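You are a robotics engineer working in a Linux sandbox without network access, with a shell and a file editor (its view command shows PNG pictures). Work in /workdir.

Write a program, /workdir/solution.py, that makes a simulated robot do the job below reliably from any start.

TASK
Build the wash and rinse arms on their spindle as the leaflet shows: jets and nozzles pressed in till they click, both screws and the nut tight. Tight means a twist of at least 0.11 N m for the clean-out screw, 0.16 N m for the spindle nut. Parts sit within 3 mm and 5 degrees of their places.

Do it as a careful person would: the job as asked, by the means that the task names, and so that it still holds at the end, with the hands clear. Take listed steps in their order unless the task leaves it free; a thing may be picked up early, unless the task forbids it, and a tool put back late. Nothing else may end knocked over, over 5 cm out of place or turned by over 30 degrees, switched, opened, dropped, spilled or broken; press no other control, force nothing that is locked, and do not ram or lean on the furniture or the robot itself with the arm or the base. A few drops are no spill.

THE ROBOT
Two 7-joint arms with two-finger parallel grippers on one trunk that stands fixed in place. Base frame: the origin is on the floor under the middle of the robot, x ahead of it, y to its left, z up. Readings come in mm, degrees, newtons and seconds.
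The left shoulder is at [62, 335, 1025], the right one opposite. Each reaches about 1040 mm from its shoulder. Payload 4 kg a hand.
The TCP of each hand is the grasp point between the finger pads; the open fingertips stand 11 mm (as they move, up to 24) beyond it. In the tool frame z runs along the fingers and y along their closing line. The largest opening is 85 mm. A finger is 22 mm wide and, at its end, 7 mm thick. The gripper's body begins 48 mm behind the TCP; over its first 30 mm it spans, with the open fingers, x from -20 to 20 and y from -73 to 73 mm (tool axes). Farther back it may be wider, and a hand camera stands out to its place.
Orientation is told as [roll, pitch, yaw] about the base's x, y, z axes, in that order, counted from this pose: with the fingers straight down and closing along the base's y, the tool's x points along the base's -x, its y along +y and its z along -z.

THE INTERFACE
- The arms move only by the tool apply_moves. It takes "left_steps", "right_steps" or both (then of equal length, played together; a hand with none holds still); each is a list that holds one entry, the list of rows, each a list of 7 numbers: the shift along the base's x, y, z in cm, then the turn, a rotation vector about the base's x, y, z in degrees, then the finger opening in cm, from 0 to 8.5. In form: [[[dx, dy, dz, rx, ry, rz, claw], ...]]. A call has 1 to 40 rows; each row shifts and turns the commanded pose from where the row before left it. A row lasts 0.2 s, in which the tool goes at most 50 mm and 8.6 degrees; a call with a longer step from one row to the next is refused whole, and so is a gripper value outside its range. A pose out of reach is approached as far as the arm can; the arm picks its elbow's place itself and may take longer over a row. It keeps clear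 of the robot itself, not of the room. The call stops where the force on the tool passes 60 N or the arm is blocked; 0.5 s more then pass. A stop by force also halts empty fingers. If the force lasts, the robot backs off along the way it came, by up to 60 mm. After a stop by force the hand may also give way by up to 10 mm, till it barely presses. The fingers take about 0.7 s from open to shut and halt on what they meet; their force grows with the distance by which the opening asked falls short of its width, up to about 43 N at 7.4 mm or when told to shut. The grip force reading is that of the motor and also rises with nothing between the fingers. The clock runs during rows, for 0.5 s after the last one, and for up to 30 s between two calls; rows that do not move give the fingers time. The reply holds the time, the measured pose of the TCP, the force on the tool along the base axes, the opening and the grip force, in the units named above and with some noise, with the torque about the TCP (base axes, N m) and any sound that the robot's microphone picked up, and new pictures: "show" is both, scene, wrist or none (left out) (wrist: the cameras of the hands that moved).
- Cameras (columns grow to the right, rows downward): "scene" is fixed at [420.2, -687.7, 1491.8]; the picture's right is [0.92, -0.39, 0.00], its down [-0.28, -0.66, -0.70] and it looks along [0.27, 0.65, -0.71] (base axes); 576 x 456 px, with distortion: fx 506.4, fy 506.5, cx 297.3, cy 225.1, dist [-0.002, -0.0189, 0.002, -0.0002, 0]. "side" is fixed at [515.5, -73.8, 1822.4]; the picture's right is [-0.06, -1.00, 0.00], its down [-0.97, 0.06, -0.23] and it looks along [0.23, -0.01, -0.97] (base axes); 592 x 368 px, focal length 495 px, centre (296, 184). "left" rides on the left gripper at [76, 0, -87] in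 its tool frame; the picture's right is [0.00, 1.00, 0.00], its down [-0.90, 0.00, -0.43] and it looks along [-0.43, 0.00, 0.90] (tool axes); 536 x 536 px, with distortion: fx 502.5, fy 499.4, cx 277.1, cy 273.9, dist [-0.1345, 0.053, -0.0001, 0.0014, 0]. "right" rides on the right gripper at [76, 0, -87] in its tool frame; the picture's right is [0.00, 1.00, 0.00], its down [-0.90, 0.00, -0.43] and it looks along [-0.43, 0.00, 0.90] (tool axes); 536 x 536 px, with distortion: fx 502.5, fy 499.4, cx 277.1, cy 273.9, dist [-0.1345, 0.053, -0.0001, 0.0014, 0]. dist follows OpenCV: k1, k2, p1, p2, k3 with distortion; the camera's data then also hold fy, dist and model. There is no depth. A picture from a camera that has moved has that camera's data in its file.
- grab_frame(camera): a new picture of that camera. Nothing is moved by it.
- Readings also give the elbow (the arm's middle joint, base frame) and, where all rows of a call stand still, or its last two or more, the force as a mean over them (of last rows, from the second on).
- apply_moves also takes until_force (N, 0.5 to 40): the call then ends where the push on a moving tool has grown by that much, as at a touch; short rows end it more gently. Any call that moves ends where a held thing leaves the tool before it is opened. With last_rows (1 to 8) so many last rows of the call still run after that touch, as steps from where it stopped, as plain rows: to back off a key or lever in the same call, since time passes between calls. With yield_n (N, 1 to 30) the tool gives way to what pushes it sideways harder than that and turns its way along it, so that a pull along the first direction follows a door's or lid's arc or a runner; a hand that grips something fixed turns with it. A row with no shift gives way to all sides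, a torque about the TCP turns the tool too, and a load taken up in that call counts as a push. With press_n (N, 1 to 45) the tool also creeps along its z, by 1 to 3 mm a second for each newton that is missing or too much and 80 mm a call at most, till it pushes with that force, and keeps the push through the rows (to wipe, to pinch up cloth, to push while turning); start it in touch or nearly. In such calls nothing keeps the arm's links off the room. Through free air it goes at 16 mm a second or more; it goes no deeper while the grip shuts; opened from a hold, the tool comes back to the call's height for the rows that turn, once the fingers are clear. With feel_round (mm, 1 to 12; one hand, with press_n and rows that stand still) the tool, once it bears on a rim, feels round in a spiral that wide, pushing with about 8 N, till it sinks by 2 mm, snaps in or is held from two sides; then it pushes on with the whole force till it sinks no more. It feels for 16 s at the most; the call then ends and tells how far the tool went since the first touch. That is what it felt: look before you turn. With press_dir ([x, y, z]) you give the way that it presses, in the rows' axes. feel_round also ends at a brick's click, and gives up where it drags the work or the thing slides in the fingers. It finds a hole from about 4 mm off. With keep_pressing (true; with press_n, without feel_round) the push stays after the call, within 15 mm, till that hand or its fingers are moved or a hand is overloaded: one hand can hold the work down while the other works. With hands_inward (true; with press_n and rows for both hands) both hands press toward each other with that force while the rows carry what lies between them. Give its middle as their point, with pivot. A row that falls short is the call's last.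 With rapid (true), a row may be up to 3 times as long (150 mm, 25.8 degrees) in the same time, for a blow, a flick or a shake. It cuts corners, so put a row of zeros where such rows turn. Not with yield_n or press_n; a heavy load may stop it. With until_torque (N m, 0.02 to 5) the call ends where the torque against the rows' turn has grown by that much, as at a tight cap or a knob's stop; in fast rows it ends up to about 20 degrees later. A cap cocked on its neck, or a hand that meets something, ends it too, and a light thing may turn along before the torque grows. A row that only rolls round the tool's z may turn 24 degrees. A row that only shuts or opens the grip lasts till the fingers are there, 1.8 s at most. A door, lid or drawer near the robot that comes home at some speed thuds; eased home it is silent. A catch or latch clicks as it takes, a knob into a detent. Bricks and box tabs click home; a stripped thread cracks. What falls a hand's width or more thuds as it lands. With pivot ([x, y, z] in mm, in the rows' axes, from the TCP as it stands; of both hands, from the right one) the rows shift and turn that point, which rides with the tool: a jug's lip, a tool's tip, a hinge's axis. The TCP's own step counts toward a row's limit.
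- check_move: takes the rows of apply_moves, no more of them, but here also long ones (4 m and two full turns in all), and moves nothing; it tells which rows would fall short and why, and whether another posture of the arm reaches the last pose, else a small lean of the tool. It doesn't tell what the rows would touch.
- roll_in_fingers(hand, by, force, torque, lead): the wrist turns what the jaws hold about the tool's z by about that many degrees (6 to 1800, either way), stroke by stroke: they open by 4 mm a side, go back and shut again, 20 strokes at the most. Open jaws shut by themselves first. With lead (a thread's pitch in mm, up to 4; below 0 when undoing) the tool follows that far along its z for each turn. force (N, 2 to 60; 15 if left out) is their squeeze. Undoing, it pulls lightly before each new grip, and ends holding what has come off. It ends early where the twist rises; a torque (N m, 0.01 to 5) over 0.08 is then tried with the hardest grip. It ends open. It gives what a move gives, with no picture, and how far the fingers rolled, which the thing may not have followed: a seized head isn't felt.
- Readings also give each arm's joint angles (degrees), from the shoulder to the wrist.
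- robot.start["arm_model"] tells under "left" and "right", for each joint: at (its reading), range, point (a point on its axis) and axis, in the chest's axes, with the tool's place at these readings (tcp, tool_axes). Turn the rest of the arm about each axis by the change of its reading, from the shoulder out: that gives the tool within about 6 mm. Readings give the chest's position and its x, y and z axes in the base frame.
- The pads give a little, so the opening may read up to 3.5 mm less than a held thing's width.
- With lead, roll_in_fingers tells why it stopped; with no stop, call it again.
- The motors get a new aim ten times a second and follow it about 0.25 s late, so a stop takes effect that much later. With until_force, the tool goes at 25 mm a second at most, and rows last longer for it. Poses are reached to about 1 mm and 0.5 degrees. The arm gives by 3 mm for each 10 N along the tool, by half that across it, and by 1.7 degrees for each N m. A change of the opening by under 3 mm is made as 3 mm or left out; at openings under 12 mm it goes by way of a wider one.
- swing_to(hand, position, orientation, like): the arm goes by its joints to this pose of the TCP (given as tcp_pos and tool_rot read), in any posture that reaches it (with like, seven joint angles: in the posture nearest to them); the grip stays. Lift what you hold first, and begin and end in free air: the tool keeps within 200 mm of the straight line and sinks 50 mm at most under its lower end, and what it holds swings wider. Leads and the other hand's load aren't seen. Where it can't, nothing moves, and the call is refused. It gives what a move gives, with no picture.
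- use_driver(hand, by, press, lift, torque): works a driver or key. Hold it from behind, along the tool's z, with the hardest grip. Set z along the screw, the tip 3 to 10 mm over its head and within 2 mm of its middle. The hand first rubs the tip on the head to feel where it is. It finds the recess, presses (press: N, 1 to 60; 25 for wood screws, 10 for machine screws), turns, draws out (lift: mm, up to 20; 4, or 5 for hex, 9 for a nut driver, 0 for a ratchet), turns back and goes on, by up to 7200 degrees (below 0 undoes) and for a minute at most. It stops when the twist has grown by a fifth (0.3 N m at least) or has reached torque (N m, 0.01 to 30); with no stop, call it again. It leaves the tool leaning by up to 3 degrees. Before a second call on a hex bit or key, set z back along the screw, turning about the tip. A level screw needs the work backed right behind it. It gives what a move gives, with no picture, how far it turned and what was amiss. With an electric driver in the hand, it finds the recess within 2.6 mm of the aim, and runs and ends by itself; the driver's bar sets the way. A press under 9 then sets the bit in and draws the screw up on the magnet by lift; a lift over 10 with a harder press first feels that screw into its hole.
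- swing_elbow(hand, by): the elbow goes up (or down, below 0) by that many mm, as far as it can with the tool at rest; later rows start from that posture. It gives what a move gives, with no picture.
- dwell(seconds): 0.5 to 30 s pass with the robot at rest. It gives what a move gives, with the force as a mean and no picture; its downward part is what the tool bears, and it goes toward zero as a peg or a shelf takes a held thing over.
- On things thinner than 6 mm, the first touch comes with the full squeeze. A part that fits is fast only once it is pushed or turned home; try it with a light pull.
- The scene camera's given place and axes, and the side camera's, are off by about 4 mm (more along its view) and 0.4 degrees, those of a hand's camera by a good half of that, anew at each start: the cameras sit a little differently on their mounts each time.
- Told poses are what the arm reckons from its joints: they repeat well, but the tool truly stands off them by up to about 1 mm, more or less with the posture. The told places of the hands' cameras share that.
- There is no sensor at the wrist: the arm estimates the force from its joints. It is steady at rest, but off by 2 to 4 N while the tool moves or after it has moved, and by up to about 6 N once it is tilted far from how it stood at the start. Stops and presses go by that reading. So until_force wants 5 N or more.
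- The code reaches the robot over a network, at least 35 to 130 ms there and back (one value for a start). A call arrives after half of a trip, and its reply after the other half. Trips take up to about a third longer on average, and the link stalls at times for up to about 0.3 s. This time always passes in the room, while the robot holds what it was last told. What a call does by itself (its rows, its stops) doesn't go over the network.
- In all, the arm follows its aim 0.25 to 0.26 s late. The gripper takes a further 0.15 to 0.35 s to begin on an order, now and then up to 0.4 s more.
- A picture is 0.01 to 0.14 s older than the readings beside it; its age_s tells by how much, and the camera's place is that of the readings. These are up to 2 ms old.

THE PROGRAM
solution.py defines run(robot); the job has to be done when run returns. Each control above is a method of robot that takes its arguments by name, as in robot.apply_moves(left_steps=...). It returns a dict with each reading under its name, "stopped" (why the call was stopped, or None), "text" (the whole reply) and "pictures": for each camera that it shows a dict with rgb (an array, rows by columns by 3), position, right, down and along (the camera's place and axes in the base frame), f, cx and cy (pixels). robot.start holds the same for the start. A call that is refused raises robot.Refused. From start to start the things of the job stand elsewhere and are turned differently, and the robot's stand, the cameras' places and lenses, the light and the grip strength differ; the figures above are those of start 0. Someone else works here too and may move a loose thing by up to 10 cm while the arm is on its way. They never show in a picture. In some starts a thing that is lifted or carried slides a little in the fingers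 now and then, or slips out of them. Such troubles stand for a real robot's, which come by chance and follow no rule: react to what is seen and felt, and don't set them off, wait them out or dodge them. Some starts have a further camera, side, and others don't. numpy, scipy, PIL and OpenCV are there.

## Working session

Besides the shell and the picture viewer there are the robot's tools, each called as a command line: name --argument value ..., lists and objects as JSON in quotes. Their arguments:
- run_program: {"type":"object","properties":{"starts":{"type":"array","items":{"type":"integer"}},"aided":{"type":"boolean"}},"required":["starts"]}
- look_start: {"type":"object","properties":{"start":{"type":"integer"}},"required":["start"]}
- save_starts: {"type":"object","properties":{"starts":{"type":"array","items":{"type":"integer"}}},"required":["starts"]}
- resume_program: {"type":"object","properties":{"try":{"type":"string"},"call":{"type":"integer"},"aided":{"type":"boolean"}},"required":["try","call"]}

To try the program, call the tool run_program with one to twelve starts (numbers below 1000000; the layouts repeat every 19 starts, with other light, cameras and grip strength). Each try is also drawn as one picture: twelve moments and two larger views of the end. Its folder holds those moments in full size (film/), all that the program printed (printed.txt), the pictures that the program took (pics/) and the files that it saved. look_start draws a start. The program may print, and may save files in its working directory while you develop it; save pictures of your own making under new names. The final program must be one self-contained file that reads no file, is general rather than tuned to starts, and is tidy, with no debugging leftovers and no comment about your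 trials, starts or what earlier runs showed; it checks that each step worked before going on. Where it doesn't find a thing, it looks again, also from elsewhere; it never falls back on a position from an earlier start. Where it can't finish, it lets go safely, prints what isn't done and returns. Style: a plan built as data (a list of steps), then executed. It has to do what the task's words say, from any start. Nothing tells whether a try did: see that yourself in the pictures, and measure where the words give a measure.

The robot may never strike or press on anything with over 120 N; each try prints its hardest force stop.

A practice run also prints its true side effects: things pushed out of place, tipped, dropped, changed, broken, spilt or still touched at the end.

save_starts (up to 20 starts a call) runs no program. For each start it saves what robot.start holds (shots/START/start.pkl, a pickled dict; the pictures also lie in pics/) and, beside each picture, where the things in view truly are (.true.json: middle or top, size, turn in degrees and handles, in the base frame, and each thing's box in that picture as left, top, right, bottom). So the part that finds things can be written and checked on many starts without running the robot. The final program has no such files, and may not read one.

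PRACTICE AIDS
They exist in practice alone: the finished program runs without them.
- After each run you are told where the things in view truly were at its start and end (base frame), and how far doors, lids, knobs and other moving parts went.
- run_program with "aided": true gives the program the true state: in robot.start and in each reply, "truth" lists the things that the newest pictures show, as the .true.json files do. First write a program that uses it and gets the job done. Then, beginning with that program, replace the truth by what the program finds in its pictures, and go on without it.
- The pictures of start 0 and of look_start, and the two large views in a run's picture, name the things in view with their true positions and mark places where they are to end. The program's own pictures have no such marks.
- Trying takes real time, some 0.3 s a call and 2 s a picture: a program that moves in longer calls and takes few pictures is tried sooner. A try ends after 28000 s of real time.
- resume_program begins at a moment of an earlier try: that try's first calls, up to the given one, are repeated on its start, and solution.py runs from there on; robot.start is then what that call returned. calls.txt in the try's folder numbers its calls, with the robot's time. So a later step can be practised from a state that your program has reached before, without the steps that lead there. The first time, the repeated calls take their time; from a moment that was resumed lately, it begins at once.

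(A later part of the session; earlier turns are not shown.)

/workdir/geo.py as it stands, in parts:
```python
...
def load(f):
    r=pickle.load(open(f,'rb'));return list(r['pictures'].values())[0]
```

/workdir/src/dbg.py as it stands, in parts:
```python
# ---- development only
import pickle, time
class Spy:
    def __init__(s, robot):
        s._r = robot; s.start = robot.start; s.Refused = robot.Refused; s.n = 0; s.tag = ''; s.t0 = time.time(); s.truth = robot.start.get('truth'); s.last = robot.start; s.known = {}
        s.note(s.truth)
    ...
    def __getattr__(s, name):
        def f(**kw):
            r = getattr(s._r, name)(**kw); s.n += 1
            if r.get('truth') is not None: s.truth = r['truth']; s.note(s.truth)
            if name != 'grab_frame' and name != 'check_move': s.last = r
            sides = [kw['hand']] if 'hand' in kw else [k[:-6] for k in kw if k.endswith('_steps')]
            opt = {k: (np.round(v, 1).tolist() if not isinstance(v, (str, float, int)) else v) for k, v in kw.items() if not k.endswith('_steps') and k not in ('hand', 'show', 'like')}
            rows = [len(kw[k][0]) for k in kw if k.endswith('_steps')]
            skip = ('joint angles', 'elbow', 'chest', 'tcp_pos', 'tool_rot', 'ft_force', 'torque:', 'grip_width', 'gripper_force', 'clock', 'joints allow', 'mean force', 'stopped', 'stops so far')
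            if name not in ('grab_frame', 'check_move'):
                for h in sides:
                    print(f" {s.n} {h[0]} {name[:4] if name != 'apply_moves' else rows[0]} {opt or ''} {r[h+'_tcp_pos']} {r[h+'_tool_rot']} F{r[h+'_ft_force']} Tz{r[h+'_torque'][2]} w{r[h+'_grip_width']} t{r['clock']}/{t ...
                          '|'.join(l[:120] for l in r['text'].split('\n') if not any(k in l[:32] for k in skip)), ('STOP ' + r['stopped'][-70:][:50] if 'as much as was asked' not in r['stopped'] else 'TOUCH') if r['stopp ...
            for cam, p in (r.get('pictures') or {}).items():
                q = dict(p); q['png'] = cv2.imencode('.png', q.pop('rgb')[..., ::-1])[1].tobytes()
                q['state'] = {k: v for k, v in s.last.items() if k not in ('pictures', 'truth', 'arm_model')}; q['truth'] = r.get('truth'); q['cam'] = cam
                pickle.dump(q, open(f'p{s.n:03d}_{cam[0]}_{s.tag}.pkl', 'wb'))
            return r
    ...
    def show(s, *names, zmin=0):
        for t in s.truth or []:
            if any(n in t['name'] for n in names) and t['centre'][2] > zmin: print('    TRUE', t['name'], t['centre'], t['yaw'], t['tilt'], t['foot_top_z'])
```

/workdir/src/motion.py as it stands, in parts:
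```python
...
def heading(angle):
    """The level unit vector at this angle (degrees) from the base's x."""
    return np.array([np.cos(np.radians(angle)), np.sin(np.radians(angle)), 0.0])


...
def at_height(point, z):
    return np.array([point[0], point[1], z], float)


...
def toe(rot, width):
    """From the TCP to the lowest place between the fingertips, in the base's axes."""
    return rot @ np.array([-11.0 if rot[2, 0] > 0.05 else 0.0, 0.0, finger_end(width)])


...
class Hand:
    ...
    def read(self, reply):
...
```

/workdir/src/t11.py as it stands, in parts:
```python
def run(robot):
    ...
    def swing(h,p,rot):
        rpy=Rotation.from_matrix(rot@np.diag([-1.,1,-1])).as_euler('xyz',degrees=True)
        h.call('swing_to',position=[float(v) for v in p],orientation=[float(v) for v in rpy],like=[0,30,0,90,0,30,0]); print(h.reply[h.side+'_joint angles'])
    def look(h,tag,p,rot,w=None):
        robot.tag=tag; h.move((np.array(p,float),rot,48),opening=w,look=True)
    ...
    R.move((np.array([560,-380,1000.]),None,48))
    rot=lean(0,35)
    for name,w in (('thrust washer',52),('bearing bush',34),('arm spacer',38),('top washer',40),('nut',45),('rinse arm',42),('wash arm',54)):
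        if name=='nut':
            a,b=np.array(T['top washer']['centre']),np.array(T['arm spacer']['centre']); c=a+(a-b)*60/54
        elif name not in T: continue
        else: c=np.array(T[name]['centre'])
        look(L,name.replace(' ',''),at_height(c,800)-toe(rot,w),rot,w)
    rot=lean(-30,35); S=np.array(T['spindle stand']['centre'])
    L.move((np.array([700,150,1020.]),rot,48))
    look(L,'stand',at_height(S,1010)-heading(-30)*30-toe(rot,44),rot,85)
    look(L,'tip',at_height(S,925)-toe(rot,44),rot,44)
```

```bash
cd /workdir && cat > dev.py <<'EOF'
import pickle,cv2,numpy as np,glob,os
def L(f):
    q=pickle.load(open(f,'rb')); q['rgb']=cv2.imdecode(np.frombuffer(q['png'],np.uint8),1)[...,::-1].copy(); q['file']=f; return q
def G(pat): return [L(f) for f in sorted(glob.glob(pat))]
def tr(q,name): return [t for t in q['truth'] or [] if name in t['name']]
def sheet(ims,cols,w,out='v/m.png',bgr=False):
    ims=[cv2.resize(np.ascontiguousarray(i if bgr else i[...,::-1]),(w,int(i.shape[0]*w/i.shape[1])),interpolation=cv2.INTER_AREA if w<i.shape[1] else cv2.INTER_CUBIC) for i in ims]
    H=max(i.shape[0] for i in ims); rows=(len(ims)+cols-1)//cols; M=np.zeros((rows*H,cols*w,3),np.uint8)
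    for k,i in enumerate(ims): M[k//cols*H:k//cols*H+i.shape[0],k%cols*w:k%cols*w+w]=i
    cv2.imwrite(out,M)
EOF
python3 - <<'EOF'
from dev import *
for s in (3,6):
    for q in G(f'runs/013_start{s}/p*.pkl'):
        print(s,os.path.basename(q['file']),q['state']['clock'],[t['centre'] for t in tr(q,'stand')]) if tr(q,'stand') else None
sheet([q['rgb'] for q in G('runs/013_start4/p*.pkl')],6,320)
EOF
```

```text
3 p003_r_survey.pkl 18.3 [[729.0, -85.0, 820.0]]
3 p004_r_stand.pkl 20.3 [[729.0, -85.0, 820.0]]
3 p005_r_survey2.pkl 22.3 [[729.0, -85.0, 820.0]]
3 p006_l_survey.pkl 23.2 [[729.0, -85.0, 820.0]]
3 p007_l_survey2.pkl 24.6 [[729.0, -85.0, 820.0]]
3 p008_r_nozzle.pkl 26.2 [[729.0, -85.0, 820.0]]
3 p009_r_jet.pkl 27.4 [[729.0, -85.0, 820.0]]
3 p010_r_screw.pkl 28.9 [[729.0, -85.0, 820.0]]
3 p012_l_thrustwasher.pkl 32.6 [[729.0, -85.0, 820.0]]
3 p013_l_bearingbush.pkl 33.8 [[729.0, -85.0, 820.0]]
3 p014_l_armspacer.pkl 35.0 [[729.0, -85.0, 820.0]]
3 p015_l_topwasher.pkl 36.7 [[729.0, -85.0, 820.0]]
3 p016_l_nut.pkl 37.9 [[729.0, -85.0, 820.0]]
3 p017_l_rinsearm.pkl 39.4 [[729.0, -85.0, 820.0]]
3 p018_l_washarm.pkl 40.6 [[729.0, -85.0, 820.0]]
3 p020_l_stand.pkl 44.5 [[729.0, -85.0, 820.0]]
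3 p021_l_tip.pkl 46.2 [[777.0, -48.0, 820.0]]
6 p003_r_survey.pkl 18.0 [[707.0, -62.0, 820.0]]
6 p004_r_stand.pkl 19.9 [[707.0, -62.0, 820.0]]
6 p005_r_survey2.pkl 22.1 [[707.0, -62.0, 820.0]]
6 p006_l_survey.pkl 23.0 [[707.0, -62.0, 820.0]]
6 p007_l_survey2.pkl 24.4 [[707.0, -62.0, 820.0]]
6 p008_r_nozzle.pkl 26.0 [[707.0, -62.0, 820.0]]
6 p009_r_jet.pkl 27.2 [[707.0, -62.0, 820.0]]
6 p010_r_screw.pkl 28.7 [[707.0, -62.0, 820.0]]
6 p012_l_thrustwasher.pkl 32.7 [[707.0, -62.0, 820.0]]
6 p013_l_bearingbush.pkl 33.9 [[707.0, -62.0, 820.0]]
6 p014_l_armspacer.pkl 35.1 [[707.0, -62.0, 820.0]]
6 p015_l_topwasher.pkl 36.8 [[707.0, -62.0, 820.0]]
6 p016_l_nut.pkl 37.9 [[707.0, -62.0, 820.0]]
6 p017_l_rinsearm.pkl 39.5 [[707.0, -62.0, 820.0]]
6 p018_l_washarm.pkl 40.6 [[707.0, -62.0, 820.0]]
6 p020_l_stand.pkl 45.7 [[707.0, -62.0, 820.0]]
6 p021_l_tip.pkl 47.4 [[620.0, -44.0, 820.0]]
```

View /workdir/v/m.png

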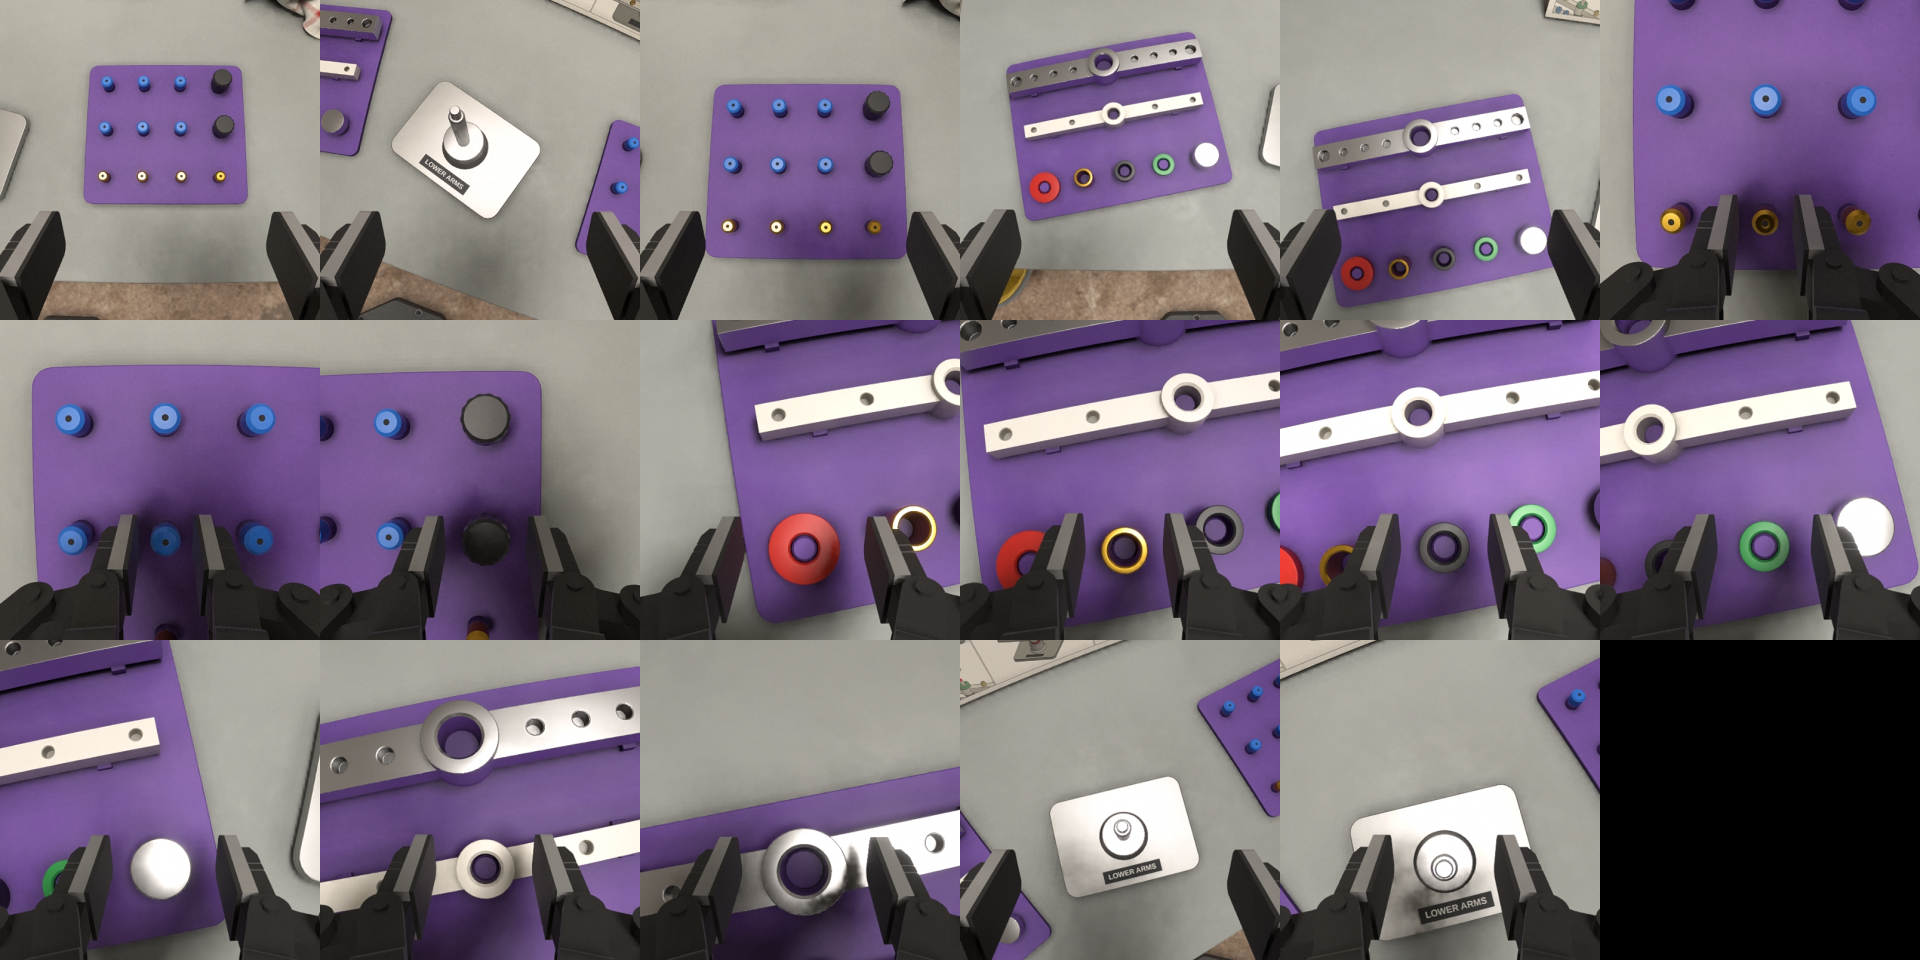

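```bash
cd /workdir/src && python3 - <<'EOF'
s=open('dbg.py').read()
s=s.replace("import pickle, time\n","import pickle, time\n_log = open('log.txt', 'w', buffering=1)\ndef log(*a): print(*a, file=_log)\n").replace('print(f" {s.n}','log(f" {s.n}').replace("print('    TRUE'","log('    TRUE'")
open('dbg.py','w').write(s)
s=open('t11.py').read().replace("; print(h.reply[h.side+'_joint angles'])","")
s+="""    S=np.array(T['spindle stand']['centre'])
    look(L,'stand2',at_height(S,1010)-heading(-30)*30-toe(rot,44),rot,85)
    look(L,'tip2',at_height(S,925)-heading(-30)*25-toe(rot,44),rot,30)
    robot.grab_frame(camera='scene')
"""
open('t11.py','w').write(s)
EOF
cat motion.py dbg.py t11.py > ../solution.py
```

```text
(no output)
```

run_program --starts '[7,8,9,10,11,12,13,14,15,16,17,18]' --aided true

```text
start 7: the program ran to its end; ended at 50 s after 24 calls; force stops 0; side effects: none; picture: runs/014_start7/film.png
truly, at the start (base frame, mm): spindle stand middle [724.0, -69.0, 820.0], turned -81.0 degrees; thrust washer middle [651.0, 385.0, 752.0], turned -102.0 degrees; bearing bush middle [639.0, 329.0, 765.0], turned -102.0 degrees; wash arm middle [778.0, 243.0, 764.0], turned -102.0 degrees; arm spacer middle [627.0, 276.0, 759.0], turned -102.0 degrees; rinse arm middle [705.0, 259.0, 760.0], turned -102.0 degrees; top washer middle [615.0, 223.0, 752.0], turned -102.0 degrees; clean-out screw middle [790.0, -420.0, 765.0], turned -90.0 degrees; clean-out screw middle [725.0, -420.0, 765.0], turned -90.0 degrees; wash jet middle [790.0, -265.0, 759.0], turned -90.0 degrees; wash jet middle [790.0, -315.0, 759.0], turned -90.0 degrees; wash jet middle [790.0, -365.0, 759.0], turned -90.0 degrees; wash jet middle [725.0, -265.0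, 759.0], turned -90.0 degrees; wash jet middle [725.0, -315.0, 759.0], turned -90.0 degrees; wash jet middle [725.0, -365.0, 759.0], turned -90.0 degrees; rinse nozzle middle [660.0, -265.0, 758.0], turned -90.0 degrees
truly, at the end (base frame, mm): spindle stand middle [724.0, -69.0, 820.0], turned -81.0 degrees; thrust washer middle [651.0, 385.0, 752.0], turned -102.0 degrees; bearing bush middle [639.0, 329.0, 765.0], turned -102.0 degrees; wash arm middle [778.0, 243.0, 764.0], turned -102.0 degrees; arm spacer middle [627.0, 276.0, 759.0], turned -102.0 degrees; rinse arm middle [705.0, 259.0, 760.0], turned -102.0 degrees; clean-out screw middle [790.0, -420.0, 765.0], turned -90.0 degrees; clean-out screw middle [725.0, -420.0, 765.0], turned -90.0 degrees; wash jet middle [790.0, -265.0, 759.0], turned -90.0 degrees; wash jet middle [790.0, -315.0, 759.0], turned -90.0 degrees; wash jet middle [790.0, -365.0, 759.0], turned -90.0 degrees; wash jet middle [725.0, -265.0, 759.0], turned -90.0 degrees; wash jet middle [725.0, -315.0, 759.0], turned -90.0 degrees; wash jet middle [725.0, -365.0, 759.0], turned -90.0 degrees; rinse nozzle middle [660.0, -265.0, 758.0], turned -90.0 degrees; rinse nozzle middle [660.0, -315.0, 758.0], turned -90.0 degrees

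start 8: the program ran to its end; ended at 50 s after 24 calls; force stops 0; side effects: none; picture: runs/014_start8/film.png
truly, at the start (base frame, mm): spindle stand middle [735.0, -54.0, 820.0], turned -77.0 degrees; thrust washer middle [643.0, 348.0, 752.0], turned -94.0 degrees; bearing bush middle [639.0, 290.0, 765.0], turned -94.0 degrees; wash arm middle [788.0, 225.0, 764.0], turned -94.0 degrees; arm spacer middle [635.0, 236.0, 759.0], turned -94.0 degrees; rinse arm middle [714.0, 230.0, 760.0], turned -94.0 degrees; top washer middle [631.0, 183.0, 752.0], turned -94.0 degrees; clean-out screw middle [790.0, -420.0, 765.0], turned -90.0 degrees; clean-out screw middle [725.0, -420.0, 765.0], turned -90.0 degrees; wash jet middle [790.0, -265.0, 759.0], turned -90.0 degrees; wash jet middle [790.0, -315.0, 759.0], turned -90.0 degrees; wash jet middle [790.0, -365.0, 759.0], turned -90.0 degrees; wash jet middle [725.0, -265.0, 759.0], turned -90.0 degrees; wash jet middle [725.0, -315.0, 759.0], turned -90.0 degrees; wash jet middle [725.0, -365.0, 759.0], turned -90.0 degrees; rinse nozzle middle [660.0, -265.0, 758.0], turned -90.0 degrees
truly, at the end (base frame, mm): spindle stand middle [735.0, -54.0, 820.0], turned -77.0 degrees; thrust washer middle [643.0, 348.0, 752.0], turned -94.0 degrees; bearing bush middle [639.0, 290.0, 765.0], turned -94.0 degrees; wash arm middle [788.0, 225.0, 764.0], turned -94.0 degrees; arm spacer middle [635.0, 236.0, 759.0], turned -94.0 degrees; rinse arm middle [714.0, 230.0, 760.0], turned -94.0 degrees; top washer middle [631.0, 183.0, 752.0], turned -94.0 degrees; clean-out screw middle [790.0, -420.0, 765.0], turned -90.0 degrees; clean-out screw middle [725.0, -420.0, 765.0], turned -90.0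 degrees; wash jet middle [790.0, -265.0, 759.0], turned -90.0 degrees; wash jet middle [790.0, -315.0, 759.0], turned -90.0 degrees; wash jet middle [790.0, -365.0, 759.0], turned -90.0 degrees; wash jet middle [725.0, -265.0, 759.0], turned -90.0 degrees; wash jet middle [725.0, -315.0, 759.0], turned -90.0 degrees; wash jet middle [725.0, -365.0, 759.0], turned -90.0 degrees; rinse nozzle middle [660.0, -265.0, 758.0], turned -90.0 degrees

start 9: the program ran to its end; ended at 52 s after 24 calls; force stops 0; side effects: none; picture: runs/014_start9/film.png
truly, at the start (base frame, mm): spindle stand middle [769.0, -76.0, 820.0], turned -104.0 degrees; thrust washer middle [597.0, 336.0, 752.0], turned -73.0 degrees; bearing bush middle [614.0, 281.0, 765.0], turned -73.0 degrees; wash arm middle [778.0, 274.0, 764.0], turned -73.0 degrees; arm spacer middle [630.0, 229.0, 759.0], turned -73.0 degrees; rinse arm middle [707.0, 253.0, 760.0], turned -73.0 degrees; top washer middle [646.0, 177.0, 752.0], turned -73.0 degrees; clean-out screw middle [790.0, -420.0, 765.0], turned -90.0 degrees; clean-out screw middle [725.0, -420.0, 765.0], turned -90.0 degrees; wash jet middle [790.0, -265.0, 759.0], turned -90.0 degrees; wash jet middle [790.0, -315.0, 759.0], turned -90.0 degrees; wash jet middle [790.0, -365.0, 759.0], turned -90.0 degrees; wash jet middle [725.0, -265.0, 759.0], turned -90.0 degrees; wash jet middle [725.0, -315.0, 759.0], turned -90.0 degrees; wash jet middle [725.0, -365.0, 759.0], turned -90.0 degrees; rinse nozzle middle [660.0, -265.0, 758.0], turned -90.0 degrees
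truly, at the end (base frame, mm): spindle stand middle [769.0, -76.0, 820.0], turned -104.0 degrees; thrust washer middle [597.0, 336.0, 752.0], turned -73.0 degrees; bearing bush middle [614.0, 281.0, 765.0], turned -73.0 degrees; wash arm middle [778.0, 274.0, 764.0], turned -73.0 degrees; arm spacer middle [630.0, 229.0, 759.0], turned -73.0 degrees; rinse arm middle [707.0, 253.0, 760.0], turned -73.0 degrees; top washer middle [646.0, 177.0, 752.0], turned -73.0 degrees; clean-out screw middle [790.0, -420.0, 765.0], turned -90.0 degrees; clean-out screw middle [725.0, -420.0, 765.0], turned -90.0 degrees; wash jet middle [790.0, -265.0, 759.0], turned -90.0 degrees; wash jet middle [790.0, -315.0, 759.0], turned -90.0 degrees; wash jet middle [790.0, -365.0, 759.0], turned -90.0 degrees; wash jet middle [725.0, -265.0, 759.0], turned -90.0 degrees; wash jet middle [725.0, -315.0, 759.0], turned -90.0 degrees; wash jet middle [725.0, -365.0, 759.0], turned -90.0 degrees; rinse nozzle middle [660.0, -265.0, 758.0], turned -90.0 degrees

start 10: the program ran to its end; ended at 50 s after 24 calls; force stops 0; side effects: none; picture: runs/014_start10/film.png
truly, at the start (base frame, mm): spindle stand middle [717.0, -100.0, 820.0], turned -79.0 degrees; thrust washer middle [713.0, 376.0, 752.0], turned -113.0 degrees; bearing bush middle [690.0, 322.0, 765.0], turned -113.0 degrees; wash arm middle [810.0, 212.0, 764.0], turned -113.0 degrees; arm spacer middle [669.0, 273.0, 759.0], turned -113.0 degrees; rinse arm middle [742.0, 241.0, 760.0], turned -113.0 degrees; top washer middle [647.0, 223.0, 752.0], turned -113.0 degrees; clean-out screw middle [790.0, -420.0, 765.0], turned -90.0 degrees; clean-out screw middle [725.0, -420.0, 765.0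], turned -90.0 degrees; wash jet middle [790.0, -265.0, 759.0], turned -90.0 degrees; wash jet middle [790.0, -315.0, 759.0], turned -90.0 degrees; wash jet middle [790.0, -365.0, 759.0], turned -90.0 degrees; wash jet middle [725.0, -265.0, 759.0], turned -90.0 degrees; wash jet middle [725.0, -315.0, 759.0], turned -90.0 degrees; wash jet middle [725.0, -365.0, 759.0], turned -90.0 degrees; rinse nozzle middle [660.0, -265.0, 758.0], turned -90.0 degrees
truly, at the end (base frame, mm): spindle stand middle [717.0, -100.0, 820.0], turned -79.0 degrees; thrust washer middle [713.0, 376.0, 752.0], turned -113.0 degrees; bearing bush middle [690.0, 322.0, 765.0], turned -113.0 degrees; wash arm middle [810.0, 212.0, 764.0], turned -113.0 degrees; arm spacer middle [669.0, 273.0, 759.0], turned -113.0 degrees; rinse arm middle [742.0, 241.0, 760.0], turned -113.0 degrees; top washer middle [647.0, 223.0, 752.0], turned -113.0 degrees; clean-out screw middle [790.0, -420.0, 765.0], turned -90.0 degrees; clean-out screw middle [725.0, -420.0, 765.0], turned -90.0 degrees; wash jet middle [790.0, -265.0, 759.0], turned -90.0 degrees; wash jet middle [790.0, -315.0, 759.0], turned -90.0 degrees; wash jet middle [790.0, -365.0, 759.0], turned -90.0 degrees; wash jet middle [725.0, -265.0, 759.0], turned -90.0 degrees; wash jet middle [725.0, -315.0, 759.0], turned -90.0 degrees; wash jet middle [725.0, -365.0, 759.0], turned -90.0 degrees; rinse nozzle middle [660.0, -265.0, 758.0], turned -90.0 degrees

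start 11: the program ran to its end; ended at 50 s after 24 calls; force stops 0; side effects: none; picture: runs/014_start11/film.png
truly, at the start (base frame, mm): spindle stand middle [742.0, -119.0, 820.0], turned -85.0 degrees; thrust washer middle [599.0, 332.0, 752.0], turned -73.0 degrees; bearing bush middle [616.0, 276.0, 765.0], turned -73.0 degrees; wash arm middle [779.0, 269.0, 764.0], turned -73.0 degrees; arm spacer middle [631.0, 225.0, 759.0], turned -73.0 degrees; rinse arm middle [708.0, 248.0, 760.0], turned -73.0 degrees; top washer middle [647.0, 173.0, 752.0], turned -73.0 degrees; clean-out screw middle [790.0, -420.0, 765.0], turned -90.0 degrees; clean-out screw middle [725.0, -420.0, 765.0], turned -90.0 degrees; wash jet middle [790.0, -265.0, 759.0], turned -90.0 degrees; wash jet middle [790.0, -315.0, 759.0], turned -90.0 degrees; wash jet middle [790.0, -365.0, 759.0], turned -90.0 degrees; wash jet middle [725.0, -265.0, 759.0], turned -90.0 degrees; wash jet middle [725.0, -315.0, 759.0], turned -90.0 degrees; wash jet middle [725.0, -365.0, 759.0], turned -90.0 degrees; rinse nozzle middle [660.0, -265.0, 758.0], turned -90.0 degrees
truly, at the end (base frame, mm): spindle stand middle [742.0, -119.0, 820.0], turned -85.0 degrees; thrust washer middle [599.0, 332.0, 752.0], turned -73.0 degrees; bearing bush middle [616.0, 276.0, 765.0], turned -73.0 degrees; wash arm middle [779.0, 269.0, 764.0], turned -73.0 degrees; arm spacer middle [631.0, 225.0, 759.0], turned -73.0 degrees; rinse arm middle [708.0, 248.0, 760.0], turned -73.0 degrees; top washer middle [647.0, 173.0, 752.0], turned -73.0 degrees; clean-out screw middle [790.0, -420.0, 765.0], turned -90.0 degrees; clean-out screw middle [725.0, -420.0, 765.0], turned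 -90.0 degrees; wash jet middle [790.0, -265.0, 759.0], turned -90.0 degrees; wash jet middle [790.0, -315.0, 759.0], turned -90.0 degrees; wash jet middle [790.0, -365.0, 759.0], turned -90.0 degrees; wash jet middle [725.0, -265.0, 759.0], turned -90.0 degrees; wash jet middle [725.0, -315.0, 759.0], turned -90.0 degrees; wash jet middle [725.0, -365.0, 759.0], turned -90.0 degrees; rinse nozzle middle [660.0, -265.0, 758.0], turned -90.0 degrees

start 12: the program ran to its end; ended at 50 s after 24 calls; force stops 0; side effects: none; picture: runs/014_start12/film.png
truly, at the start (base frame, mm): spindle stand middle [715.0, -54.0, 820.0], turned -117.0 degrees; thrust washer middle [658.0, 340.0, 752.0], turned -86.0 degrees; bearing bush middle [662.0, 282.0, 765.0], turned -86.0 degrees; wash arm middle [820.0, 240.0, 764.0], turned -86.0 degrees; arm spacer middle [666.0, 228.0, 759.0], turned -86.0 degrees; rinse arm middle [746.0, 234.0, 760.0], turned -86.0 degrees; top washer middle [671.0, 174.0, 752.0], turned -86.0 degrees; clean-out screw middle [790.0, -420.0, 765.0], turned -90.0 degrees; clean-out screw middle [725.0, -420.0, 765.0], turned -90.0 degrees; wash jet middle [790.0, -265.0, 759.0], turned -90.0 degrees; wash jet middle [790.0, -315.0, 759.0], turned -90.0 degrees; wash jet middle [790.0, -365.0, 759.0], turned -90.0 degrees; wash jet middle [725.0, -265.0, 759.0], turned -90.0 degrees; wash jet middle [725.0, -315.0, 759.0], turned -90.0 degrees; wash jet middle [725.0, -365.0, 759.0], turned -90.0 degrees; rinse nozzle middle [660.0, -265.0, 758.0], turned -90.0 degrees
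truly, at the end (base frame, mm): spindle stand middle [715.0, -54.0, 820.0], turned -117.0 degrees; thrust washer middle [658.0, 340.0, 752.0], turned -86.0 degrees; bearing bush middle [662.0, 282.0, 765.0], turned -86.0 degrees; wash arm middle [820.0, 240.0, 764.0], turned -86.0 degrees; arm spacer middle [666.0, 228.0, 759.0], turned -86.0 degrees; rinse arm middle [746.0, 234.0, 760.0], turned -86.0 degrees; top washer middle [671.0, 174.0, 752.0], turned -86.0 degrees; clean-out screw middle [790.0, -420.0, 765.0], turned -90.0 degrees; clean-out screw middle [725.0, -420.0, 765.0], turned -90.0 degrees; wash jet middle [790.0, -265.0, 759.0], turned -90.0 degrees; wash jet middle [790.0, -315.0, 759.0], turned -90.0 degrees; wash jet middle [790.0, -365.0, 759.0], turned -90.0 degrees; wash jet middle [725.0, -265.0, 759.0], turned -90.0 degrees; wash jet middle [725.0, -315.0, 759.0], turned -90.0 degrees; wash jet middle [725.0, -365.0, 759.0], turned -90.0 degrees; rinse nozzle middle [660.0, -265.0, 758.0], turned -90.0 degrees

start 13: the program ran to its end; ended at 50 s after 24 calls; force stops 0; side effects: none; picture: runs/014_start13/film.png
truly, at the start (base frame, mm): spindle stand middle [748.0, -90.0, 820.0], turned -81.0 degrees; thrust washer middle [618.0, 363.0, 752.0], turned -88.0 degrees; bearing bush middle [620.0, 305.0, 765.0], turned -88.0 degrees; wash arm middle [775.0, 257.0, 764.0], turned -88.0 degrees; arm spacer middle [621.0, 251.0, 759.0], turned -88.0 degrees; rinse arm middle [701.0, 254.0, 760.0], turned -88.0 degrees; top washer middle [623.0, 197.0, 752.0], turned -88.0 degrees; clean-out screw middle [790.0, -420.0, 765.0], turned -90.0 degrees; clean-out screw middle [725.0, -420.0, 765.0], turned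 -90.0 degrees; wash jet middle [790.0, -265.0, 759.0], turned -90.0 degrees; wash jet middle [790.0, -315.0, 759.0], turned -90.0 degrees; wash jet middle [790.0, -365.0, 759.0], turned -90.0 degrees; wash jet middle [725.0, -265.0, 759.0], turned -90.0 degrees; wash jet middle [725.0, -315.0, 759.0], turned -90.0 degrees; wash jet middle [725.0, -365.0, 759.0], turned -90.0 degrees; rinse nozzle middle [660.0, -265.0, 758.0], turned -90.0 degrees
truly, at the end (base frame, mm): spindle stand middle [748.0, -90.0, 820.0], turned -81.0 degrees; thrust washer middle [618.0, 363.0, 752.0], turned -88.0 degrees; bearing bush middle [620.0, 305.0, 765.0], turned -88.0 degrees; wash arm middle [775.0, 257.0, 764.0], turned -88.0 degrees; arm spacer middle [621.0, 251.0, 759.0], turned -88.0 degrees; rinse arm middle [701.0, 254.0, 760.0], turned -88.0 degrees; top washer middle [623.0, 197.0, 752.0], turned -88.0 degrees; clean-out screw middle [790.0, -420.0, 765.0], turned -90.0 degrees; clean-out screw middle [725.0, -420.0, 765.0], turned -90.0 degrees; wash jet middle [790.0, -265.0, 759.0], turned -90.0 degrees; wash jet middle [790.0, -315.0, 759.0], turned -90.0 degrees; wash jet middle [790.0, -365.0, 759.0], turned -90.0 degrees; wash jet middle [725.0, -265.0, 759.0], turned -90.0 degrees; wash jet middle [725.0, -315.0, 759.0], turned -90.0 degrees; wash jet middle [725.0, -365.0, 759.0], turned -90.0 degrees; rinse nozzle middle [660.0, -265.0, 758.0], turned -90.0 degrees

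start 14: the program ran to its end; ended at 51 s after 24 calls; force stops 0; side effects: none; picture: runs/014_start14/film.png
truly, at the start (base frame, mm): spindle stand middle [734.0, -98.0, 820.0], turned -74.0 degrees; thrust washer middle [695.0, 391.0, 752.0], turned -105.0 degrees; bearing bush middle [680.0, 335.0, 765.0], turned -105.0 degrees; wash arm middle [814.0, 242.0, 764.0], turned -105.0 degrees; arm spacer middle [666.0, 283.0, 759.0], turned -105.0 degrees; rinse arm middle [743.0, 261.0, 760.0], turned -105.0 degrees; top washer middle [651.0, 230.0, 752.0], turned -105.0 degrees; clean-out screw middle [786.0, -427.0, 765.0], turned -93.0 degrees; clean-out screw middle [722.0, -424.0, 765.0], turned -93.0 degrees; wash jet middle [795.0, -273.0, 759.0], turned -93.0 degrees; wash jet middle [792.0, -323.0, 759.0], turned -93.0 degrees; wash jet middle [789.0, -372.0, 759.0], turned -93.0 degrees; wash jet middle [730.0, -269.0, 759.0], turned -93.0 degrees; wash jet middle [727.0, -319.0, 759.0], turned -93.0 degrees; wash jet middle [725.0, -369.0, 759.0], turned -93.0 degrees; rinse nozzle middle [665.0, -266.0, 758.0], turned -93.0 degrees
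truly, at the end (base frame, mm): spindle stand middle [734.0, -98.0, 820.0], turned -74.0 degrees; thrust washer middle [695.0, 391.0, 752.0], turned -105.0 degrees; bearing bush middle [680.0, 335.0, 765.0], turned -105.0 degrees; wash arm middle [814.0, 242.0, 764.0], turned -105.0 degrees; arm spacer middle [666.0, 283.0, 759.0], turned -105.0 degrees; rinse arm middle [743.0, 261.0, 760.0], turned -105.0 degrees; top washer middle [651.0, 230.0, 752.0], turned -105.0 degrees; clean-out screw middle [786.0, -427.0, 765.0], turned -93.0 degrees; clean-out screw middle [722.0, -424.0, 765.0], turned -93.0 degrees; wash jet middle [795.0, -273.0, 759.0], turned -93.0 degrees; wash jet middle [792.0, -323.0, 759.0], turned -93.0 degrees; wash jet middle [789.0, -372.0, 759.0], turned -93.0 degrees; wash jet middle [730.0, -269.0, 759.0], turned -93.0 degrees; wash jet middle [727.0, -319.0, 759.0], turned -93.0 degrees; wash jet middle [725.0, -369.0, 759.0], turned -93.0 degrees; rinse nozzle middle [665.0, -266.0, 758.0], turned -93.0 degrees

start 15: the program ran to its end; ended at 50 s after 24 calls; force stops 0; side effects: none; picture: runs/014_start15/film.png
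truly, at the start (base frame, mm): spindle stand middle [765.0, -54.0, 820.0], turned -99.0 degrees; thrust washer middle [621.0, 369.0, 752.0], turned -88.0 degrees; bearing bush middle [623.0, 311.0, 765.0], turned -88.0 degrees; wash arm middle [779.0, 262.0, 764.0], turned -88.0 degrees; arm spacer middle [625.0, 257.0, 759.0], turned -88.0 degrees; rinse arm middle [705.0, 260.0, 760.0], turned -88.0 degrees; top washer middle [627.0, 203.0, 752.0], turned -88.0 degrees; clean-out screw middle [790.0, -420.0, 765.0], turned -90.0 degrees; clean-out screw middle [725.0, -420.0, 765.0], turned -90.0 degrees; wash jet middle [790.0, -265.0, 759.0], turned -90.0 degrees; wash jet middle [790.0, -315.0, 759.0], turned -90.0 degrees; wash jet middle [790.0, -365.0, 759.0], turned -90.0 degrees; wash jet middle [725.0, -265.0, 759.0], turned -90.0 degrees; wash jet middle [725.0, -315.0, 759.0], turned -90.0 degrees; wash jet middle [725.0, -365.0, 759.0], turned -90.0 degrees; rinse nozzle middle [660.0, -265.0, 758.0], turned -90.0 degrees
truly, at the end (base frame, mm): spindle stand middle [765.0, -54.0, 820.0], turned -99.0 degrees; thrust washer middle [621.0, 369.0, 752.0], turned -88.0 degrees; bearing bush middle [623.0, 311.0, 765.0], turned -88.0 degrees; wash arm middle [779.0, 262.0, 764.0], turned -88.0 degrees; arm spacer middle [625.0, 257.0, 759.0], turned -88.0 degrees; rinse arm middle [705.0, 260.0, 760.0], turned -88.0 degrees; top washer middle [627.0, 203.0, 752.0], turned -88.0 degrees; clean-out screw middle [790.0, -420.0, 765.0], turned -90.0 degrees; clean-out screw middle [725.0, -420.0, 765.0], turned -90.0 degrees; wash jet middle [790.0, -265.0, 759.0], turned -90.0 degrees; wash jet middle [790.0, -315.0, 759.0], turned -90.0 degrees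; wash jet middle [790.0, -365.0, 759.0], turned -90.0 degrees; wash jet middle [725.0, -265.0, 759.0], turned -90.0 degrees; wash jet middle [725.0, -315.0, 759.0], turned -90.0 degrees; wash jet middle [725.0, -365.0, 759.0], turned -90.0 degrees; rinse nozzle middle [660.0, -265.0, 758.0], turned -90.0 degrees

start 16: the program ran to its end; ended at 49 s after 24 calls; force stops 0; side effects: none; picture: runs/014_start16/film.png
truly, at the start (base frame, mm): spindle stand middle [733.0, -50.0, 820.0], turned -109.0 degrees; thrust washer middle [627.0, 379.0, 752.0], turned -86.0 degrees; bearing bush middle [631.0, 321.0, 765.0], turned -86.0 degrees; wash arm middle [788.0, 277.0, 764.0], turned -86.0 degrees; arm spacer middle [634.0, 267.0, 759.0], turned -86.0 degrees; rinse arm middle [714.0, 272.0, 760.0], turned -86.0 degrees; top washer middle [638.0, 213.0, 752.0], turned -86.0 degrees; clean-out screw middle [790.0, -420.0, 765.0], turned -90.0 degrees; clean-out screw middle [725.0, -420.0, 765.0], turned -90.0 degrees; wash jet middle [790.0, -265.0, 759.0], turned -90.0 degrees; wash jet middle [790.0, -315.0, 759.0], turned -90.0 degrees; wash jet middle [790.0, -365.0, 759.0], turned -90.0 degrees; wash jet middle [725.0, -265.0, 759.0], turned -90.0 degrees; wash jet middle [725.0, -315.0, 759.0], turned -90.0 degrees; wash jet middle [725.0, -365.0, 759.0], turned -90.0 degrees; rinse nozzle middle [660.0, -265.0, 758.0], turned -90.0 degrees
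truly, at the end (base frame, mm): spindle stand middle [786.0, -79.0, 820.0], turned -110.0 degrees; thrust washer middle [627.0, 379.0, 752.0], turned -86.0 degrees; bearing bush middle [631.0, 321.0, 765.0], turned -86.0 degrees; wash arm middle [788.0, 277.0, 764.0], turned -86.0 degrees; arm spacer middle [634.0, 267.0, 759.0], turned -86.0 degrees; rinse arm middle [714.0, 272.0, 760.0], turned -86.0 degrees; top washer middle [638.0, 213.0, 752.0], turned -86.0 degrees; clean-out screw middle [790.0, -420.0, 765.0], turned -90.0 degrees; clean-out screw middle [725.0, -420.0, 765.0], turned -90.0 degrees; wash jet middle [790.0, -265.0, 759.0], turned -90.0 degrees; wash jet middle [790.0, -315.0, 759.0], turned -90.0 degrees; wash jet middle [790.0, -365.0, 759.0], turned -90.0 degrees; wash jet middle [725.0, -265.0, 759.0], turned -90.0 degrees; wash jet middle [725.0, -315.0, 759.0], turned -90.0 degrees; wash jet middle [725.0, -365.0, 759.0], turned -90.0 degrees; rinse nozzle middle [660.0, -265.0, 758.0], turned -90.0 degrees

start 17: the program ran to its end; ended at 53 s after 24 calls; force stops 0; side effects: none; picture: runs/014_start17/film.png
truly, at the start (base frame, mm): spindle stand middle [749.0, -112.0, 820.0], turned -81.0 degrees; thrust washer middle [686.0, 386.0, 752.0], turned -108.0 degrees; bearing bush middle [668.0, 331.0, 765.0], turned -108.0 degrees; wash arm middle [798.0, 232.0, 764.0], turned -108.0 degrees; arm spacer middle [652.0, 280.0, 759.0], turned -108.0 degrees; rinse arm middle [728.0, 255.0, 760.0], turned -108.0 degrees; top washer middle [635.0, 229.0, 752.0], turned -108.0 degrees; clean-out screw middle [790.0, -420.0, 765.0], turned -90.0 degrees; clean-out screw middle [725.0, -420.0, 765.0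], turned -90.0 degrees; wash jet middle [790.0, -265.0, 759.0], turned -90.0 degrees; wash jet middle [790.0, -315.0, 759.0], turned -90.0 degrees; wash jet middle [790.0, -365.0, 759.0], turned -90.0 degrees; wash jet middle [725.0, -265.0, 759.0], turned -90.0 degrees; wash jet middle [725.0, -315.0, 759.0], turned -90.0 degrees; wash jet middle [725.0, -365.0, 759.0], turned -90.0 degrees; rinse nozzle middle [660.0, -265.0, 758.0], turned -90.0 degrees
truly, at the end (base frame, mm): spindle stand middle [749.0, -112.0, 820.0], turned -81.0 degrees; bearing bush middle [668.0, 331.0, 765.0], turned -108.0 degrees; wash arm middle [798.0, 232.0, 764.0], turned -108.0 degrees; arm spacer middle [652.0, 280.0, 759.0], turned -108.0 degrees; rinse arm middle [728.0, 255.0, 760.0], turned -108.0 degrees; top washer middle [635.0, 229.0, 752.0], turned -108.0 degrees; clean-out screw middle [790.0, -420.0, 765.0], turned -90.0 degrees; clean-out screw middle [725.0, -420.0, 765.0], turned -90.0 degrees; wash jet middle [790.0, -265.0, 759.0], turned -90.0 degrees; wash jet middle [790.0, -315.0, 759.0], turned -90.0 degrees; wash jet middle [790.0, -365.0, 759.0], turned -90.0 degrees; wash jet middle [725.0, -265.0, 759.0], turned -90.0 degrees; wash jet middle [725.0, -315.0, 759.0], turned -90.0 degrees; wash jet middle [725.0, -365.0, 759.0], turned -90.0 degrees; rinse nozzle middle [660.0, -265.0, 758.0], turned -90.0 degrees; rinse nozzle middle [660.0, -315.0, 758.0], turned -90.0 degrees

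start 18: the program ran to its end; ended at 52 s after 24 calls; force stops 0; side effects: none; picture: runs/014_start18/film.png
truly, at the start (base frame, mm): spindle stand middle [714.0, -90.0, 820.0], turned -82.0 degrees; thrust washer middle [747.0, 394.0, 752.0], turned -117.0 degrees; bearing bush middle [721.0, 342.0, 765.0], turned -117.0 degrees; wash arm middle [835.0, 225.0, 764.0], turned -117.0 degrees; arm spacer middle [697.0, 293.0, 759.0], turned -117.0 degrees; rinse arm middle [769.0, 258.0, 760.0], turned -117.0 degrees; top washer middle [673.0, 245.0, 752.0], turned -117.0 degrees; clean-out screw middle [790.0, -420.0, 765.0], turned -90.0 degrees; clean-out screw middle [725.0, -420.0, 765.0], turned -90.0 degrees; wash jet middle [790.0, -265.0, 759.0], turned -90.0 degrees; wash jet middle [790.0, -315.0, 759.0], turned -90.0 degrees; wash jet middle [790.0, -365.0, 759.0], turned -90.0 degrees; wash jet middle [725.0, -265.0, 759.0], turned -90.0 degrees; wash jet middle [725.0, -315.0, 759.0], turned -90.0 degrees; wash jet middle [725.0, -365.0, 759.0], turned -90.0 degrees; rinse nozzle middle [660.0, -265.0, 758.0], turned -90.0 degrees
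truly, at the end (base frame, mm): spindle stand middle [714.0, -90.0, 820.0], turned -82.0 degrees; thrust washer middle [747.0, 394.0, 752.0], turned -117.0 degrees; bearing bush middle [721.0, 342.0, 765.0], turned -117.0 degrees; wash arm middle [835.0, 225.0, 764.0], turned -117.0 degrees; arm spacer middle [697.0, 293.0, 759.0], turned -117.0 degrees; rinse arm middle [769.0, 258.0, 760.0], turned -117.0 degrees; top washer middle [673.0, 245.0, 752.0], turned -117.0 degrees; clean-out screw middle [790.0, -420.0, 765.0], turned -90.0 degrees; clean-out screw middle [725.0, -420.0, 765.0], turned -90.0 degrees; wash jet middle [790.0, -265.0, 759.0], turned -90.0 degrees; wash jet middle [790.0, -315.0, 759.0], turned -90.0 degrees; wash jet middle [790.0, -365.0, 759.0], turned -90.0 degrees; wash jet middle [725.0, -265.0, 759.0], turned -90.0 degrees; wash jet middle [725.0, -315.0, 759.0], turned -90.0 degrees; wash jet middle [725.0, -365.0, 759.0], turned -90.0 degrees; rinse nozzle middle [660.0, -265.0, 758.0], turned -90.0 degrees
```

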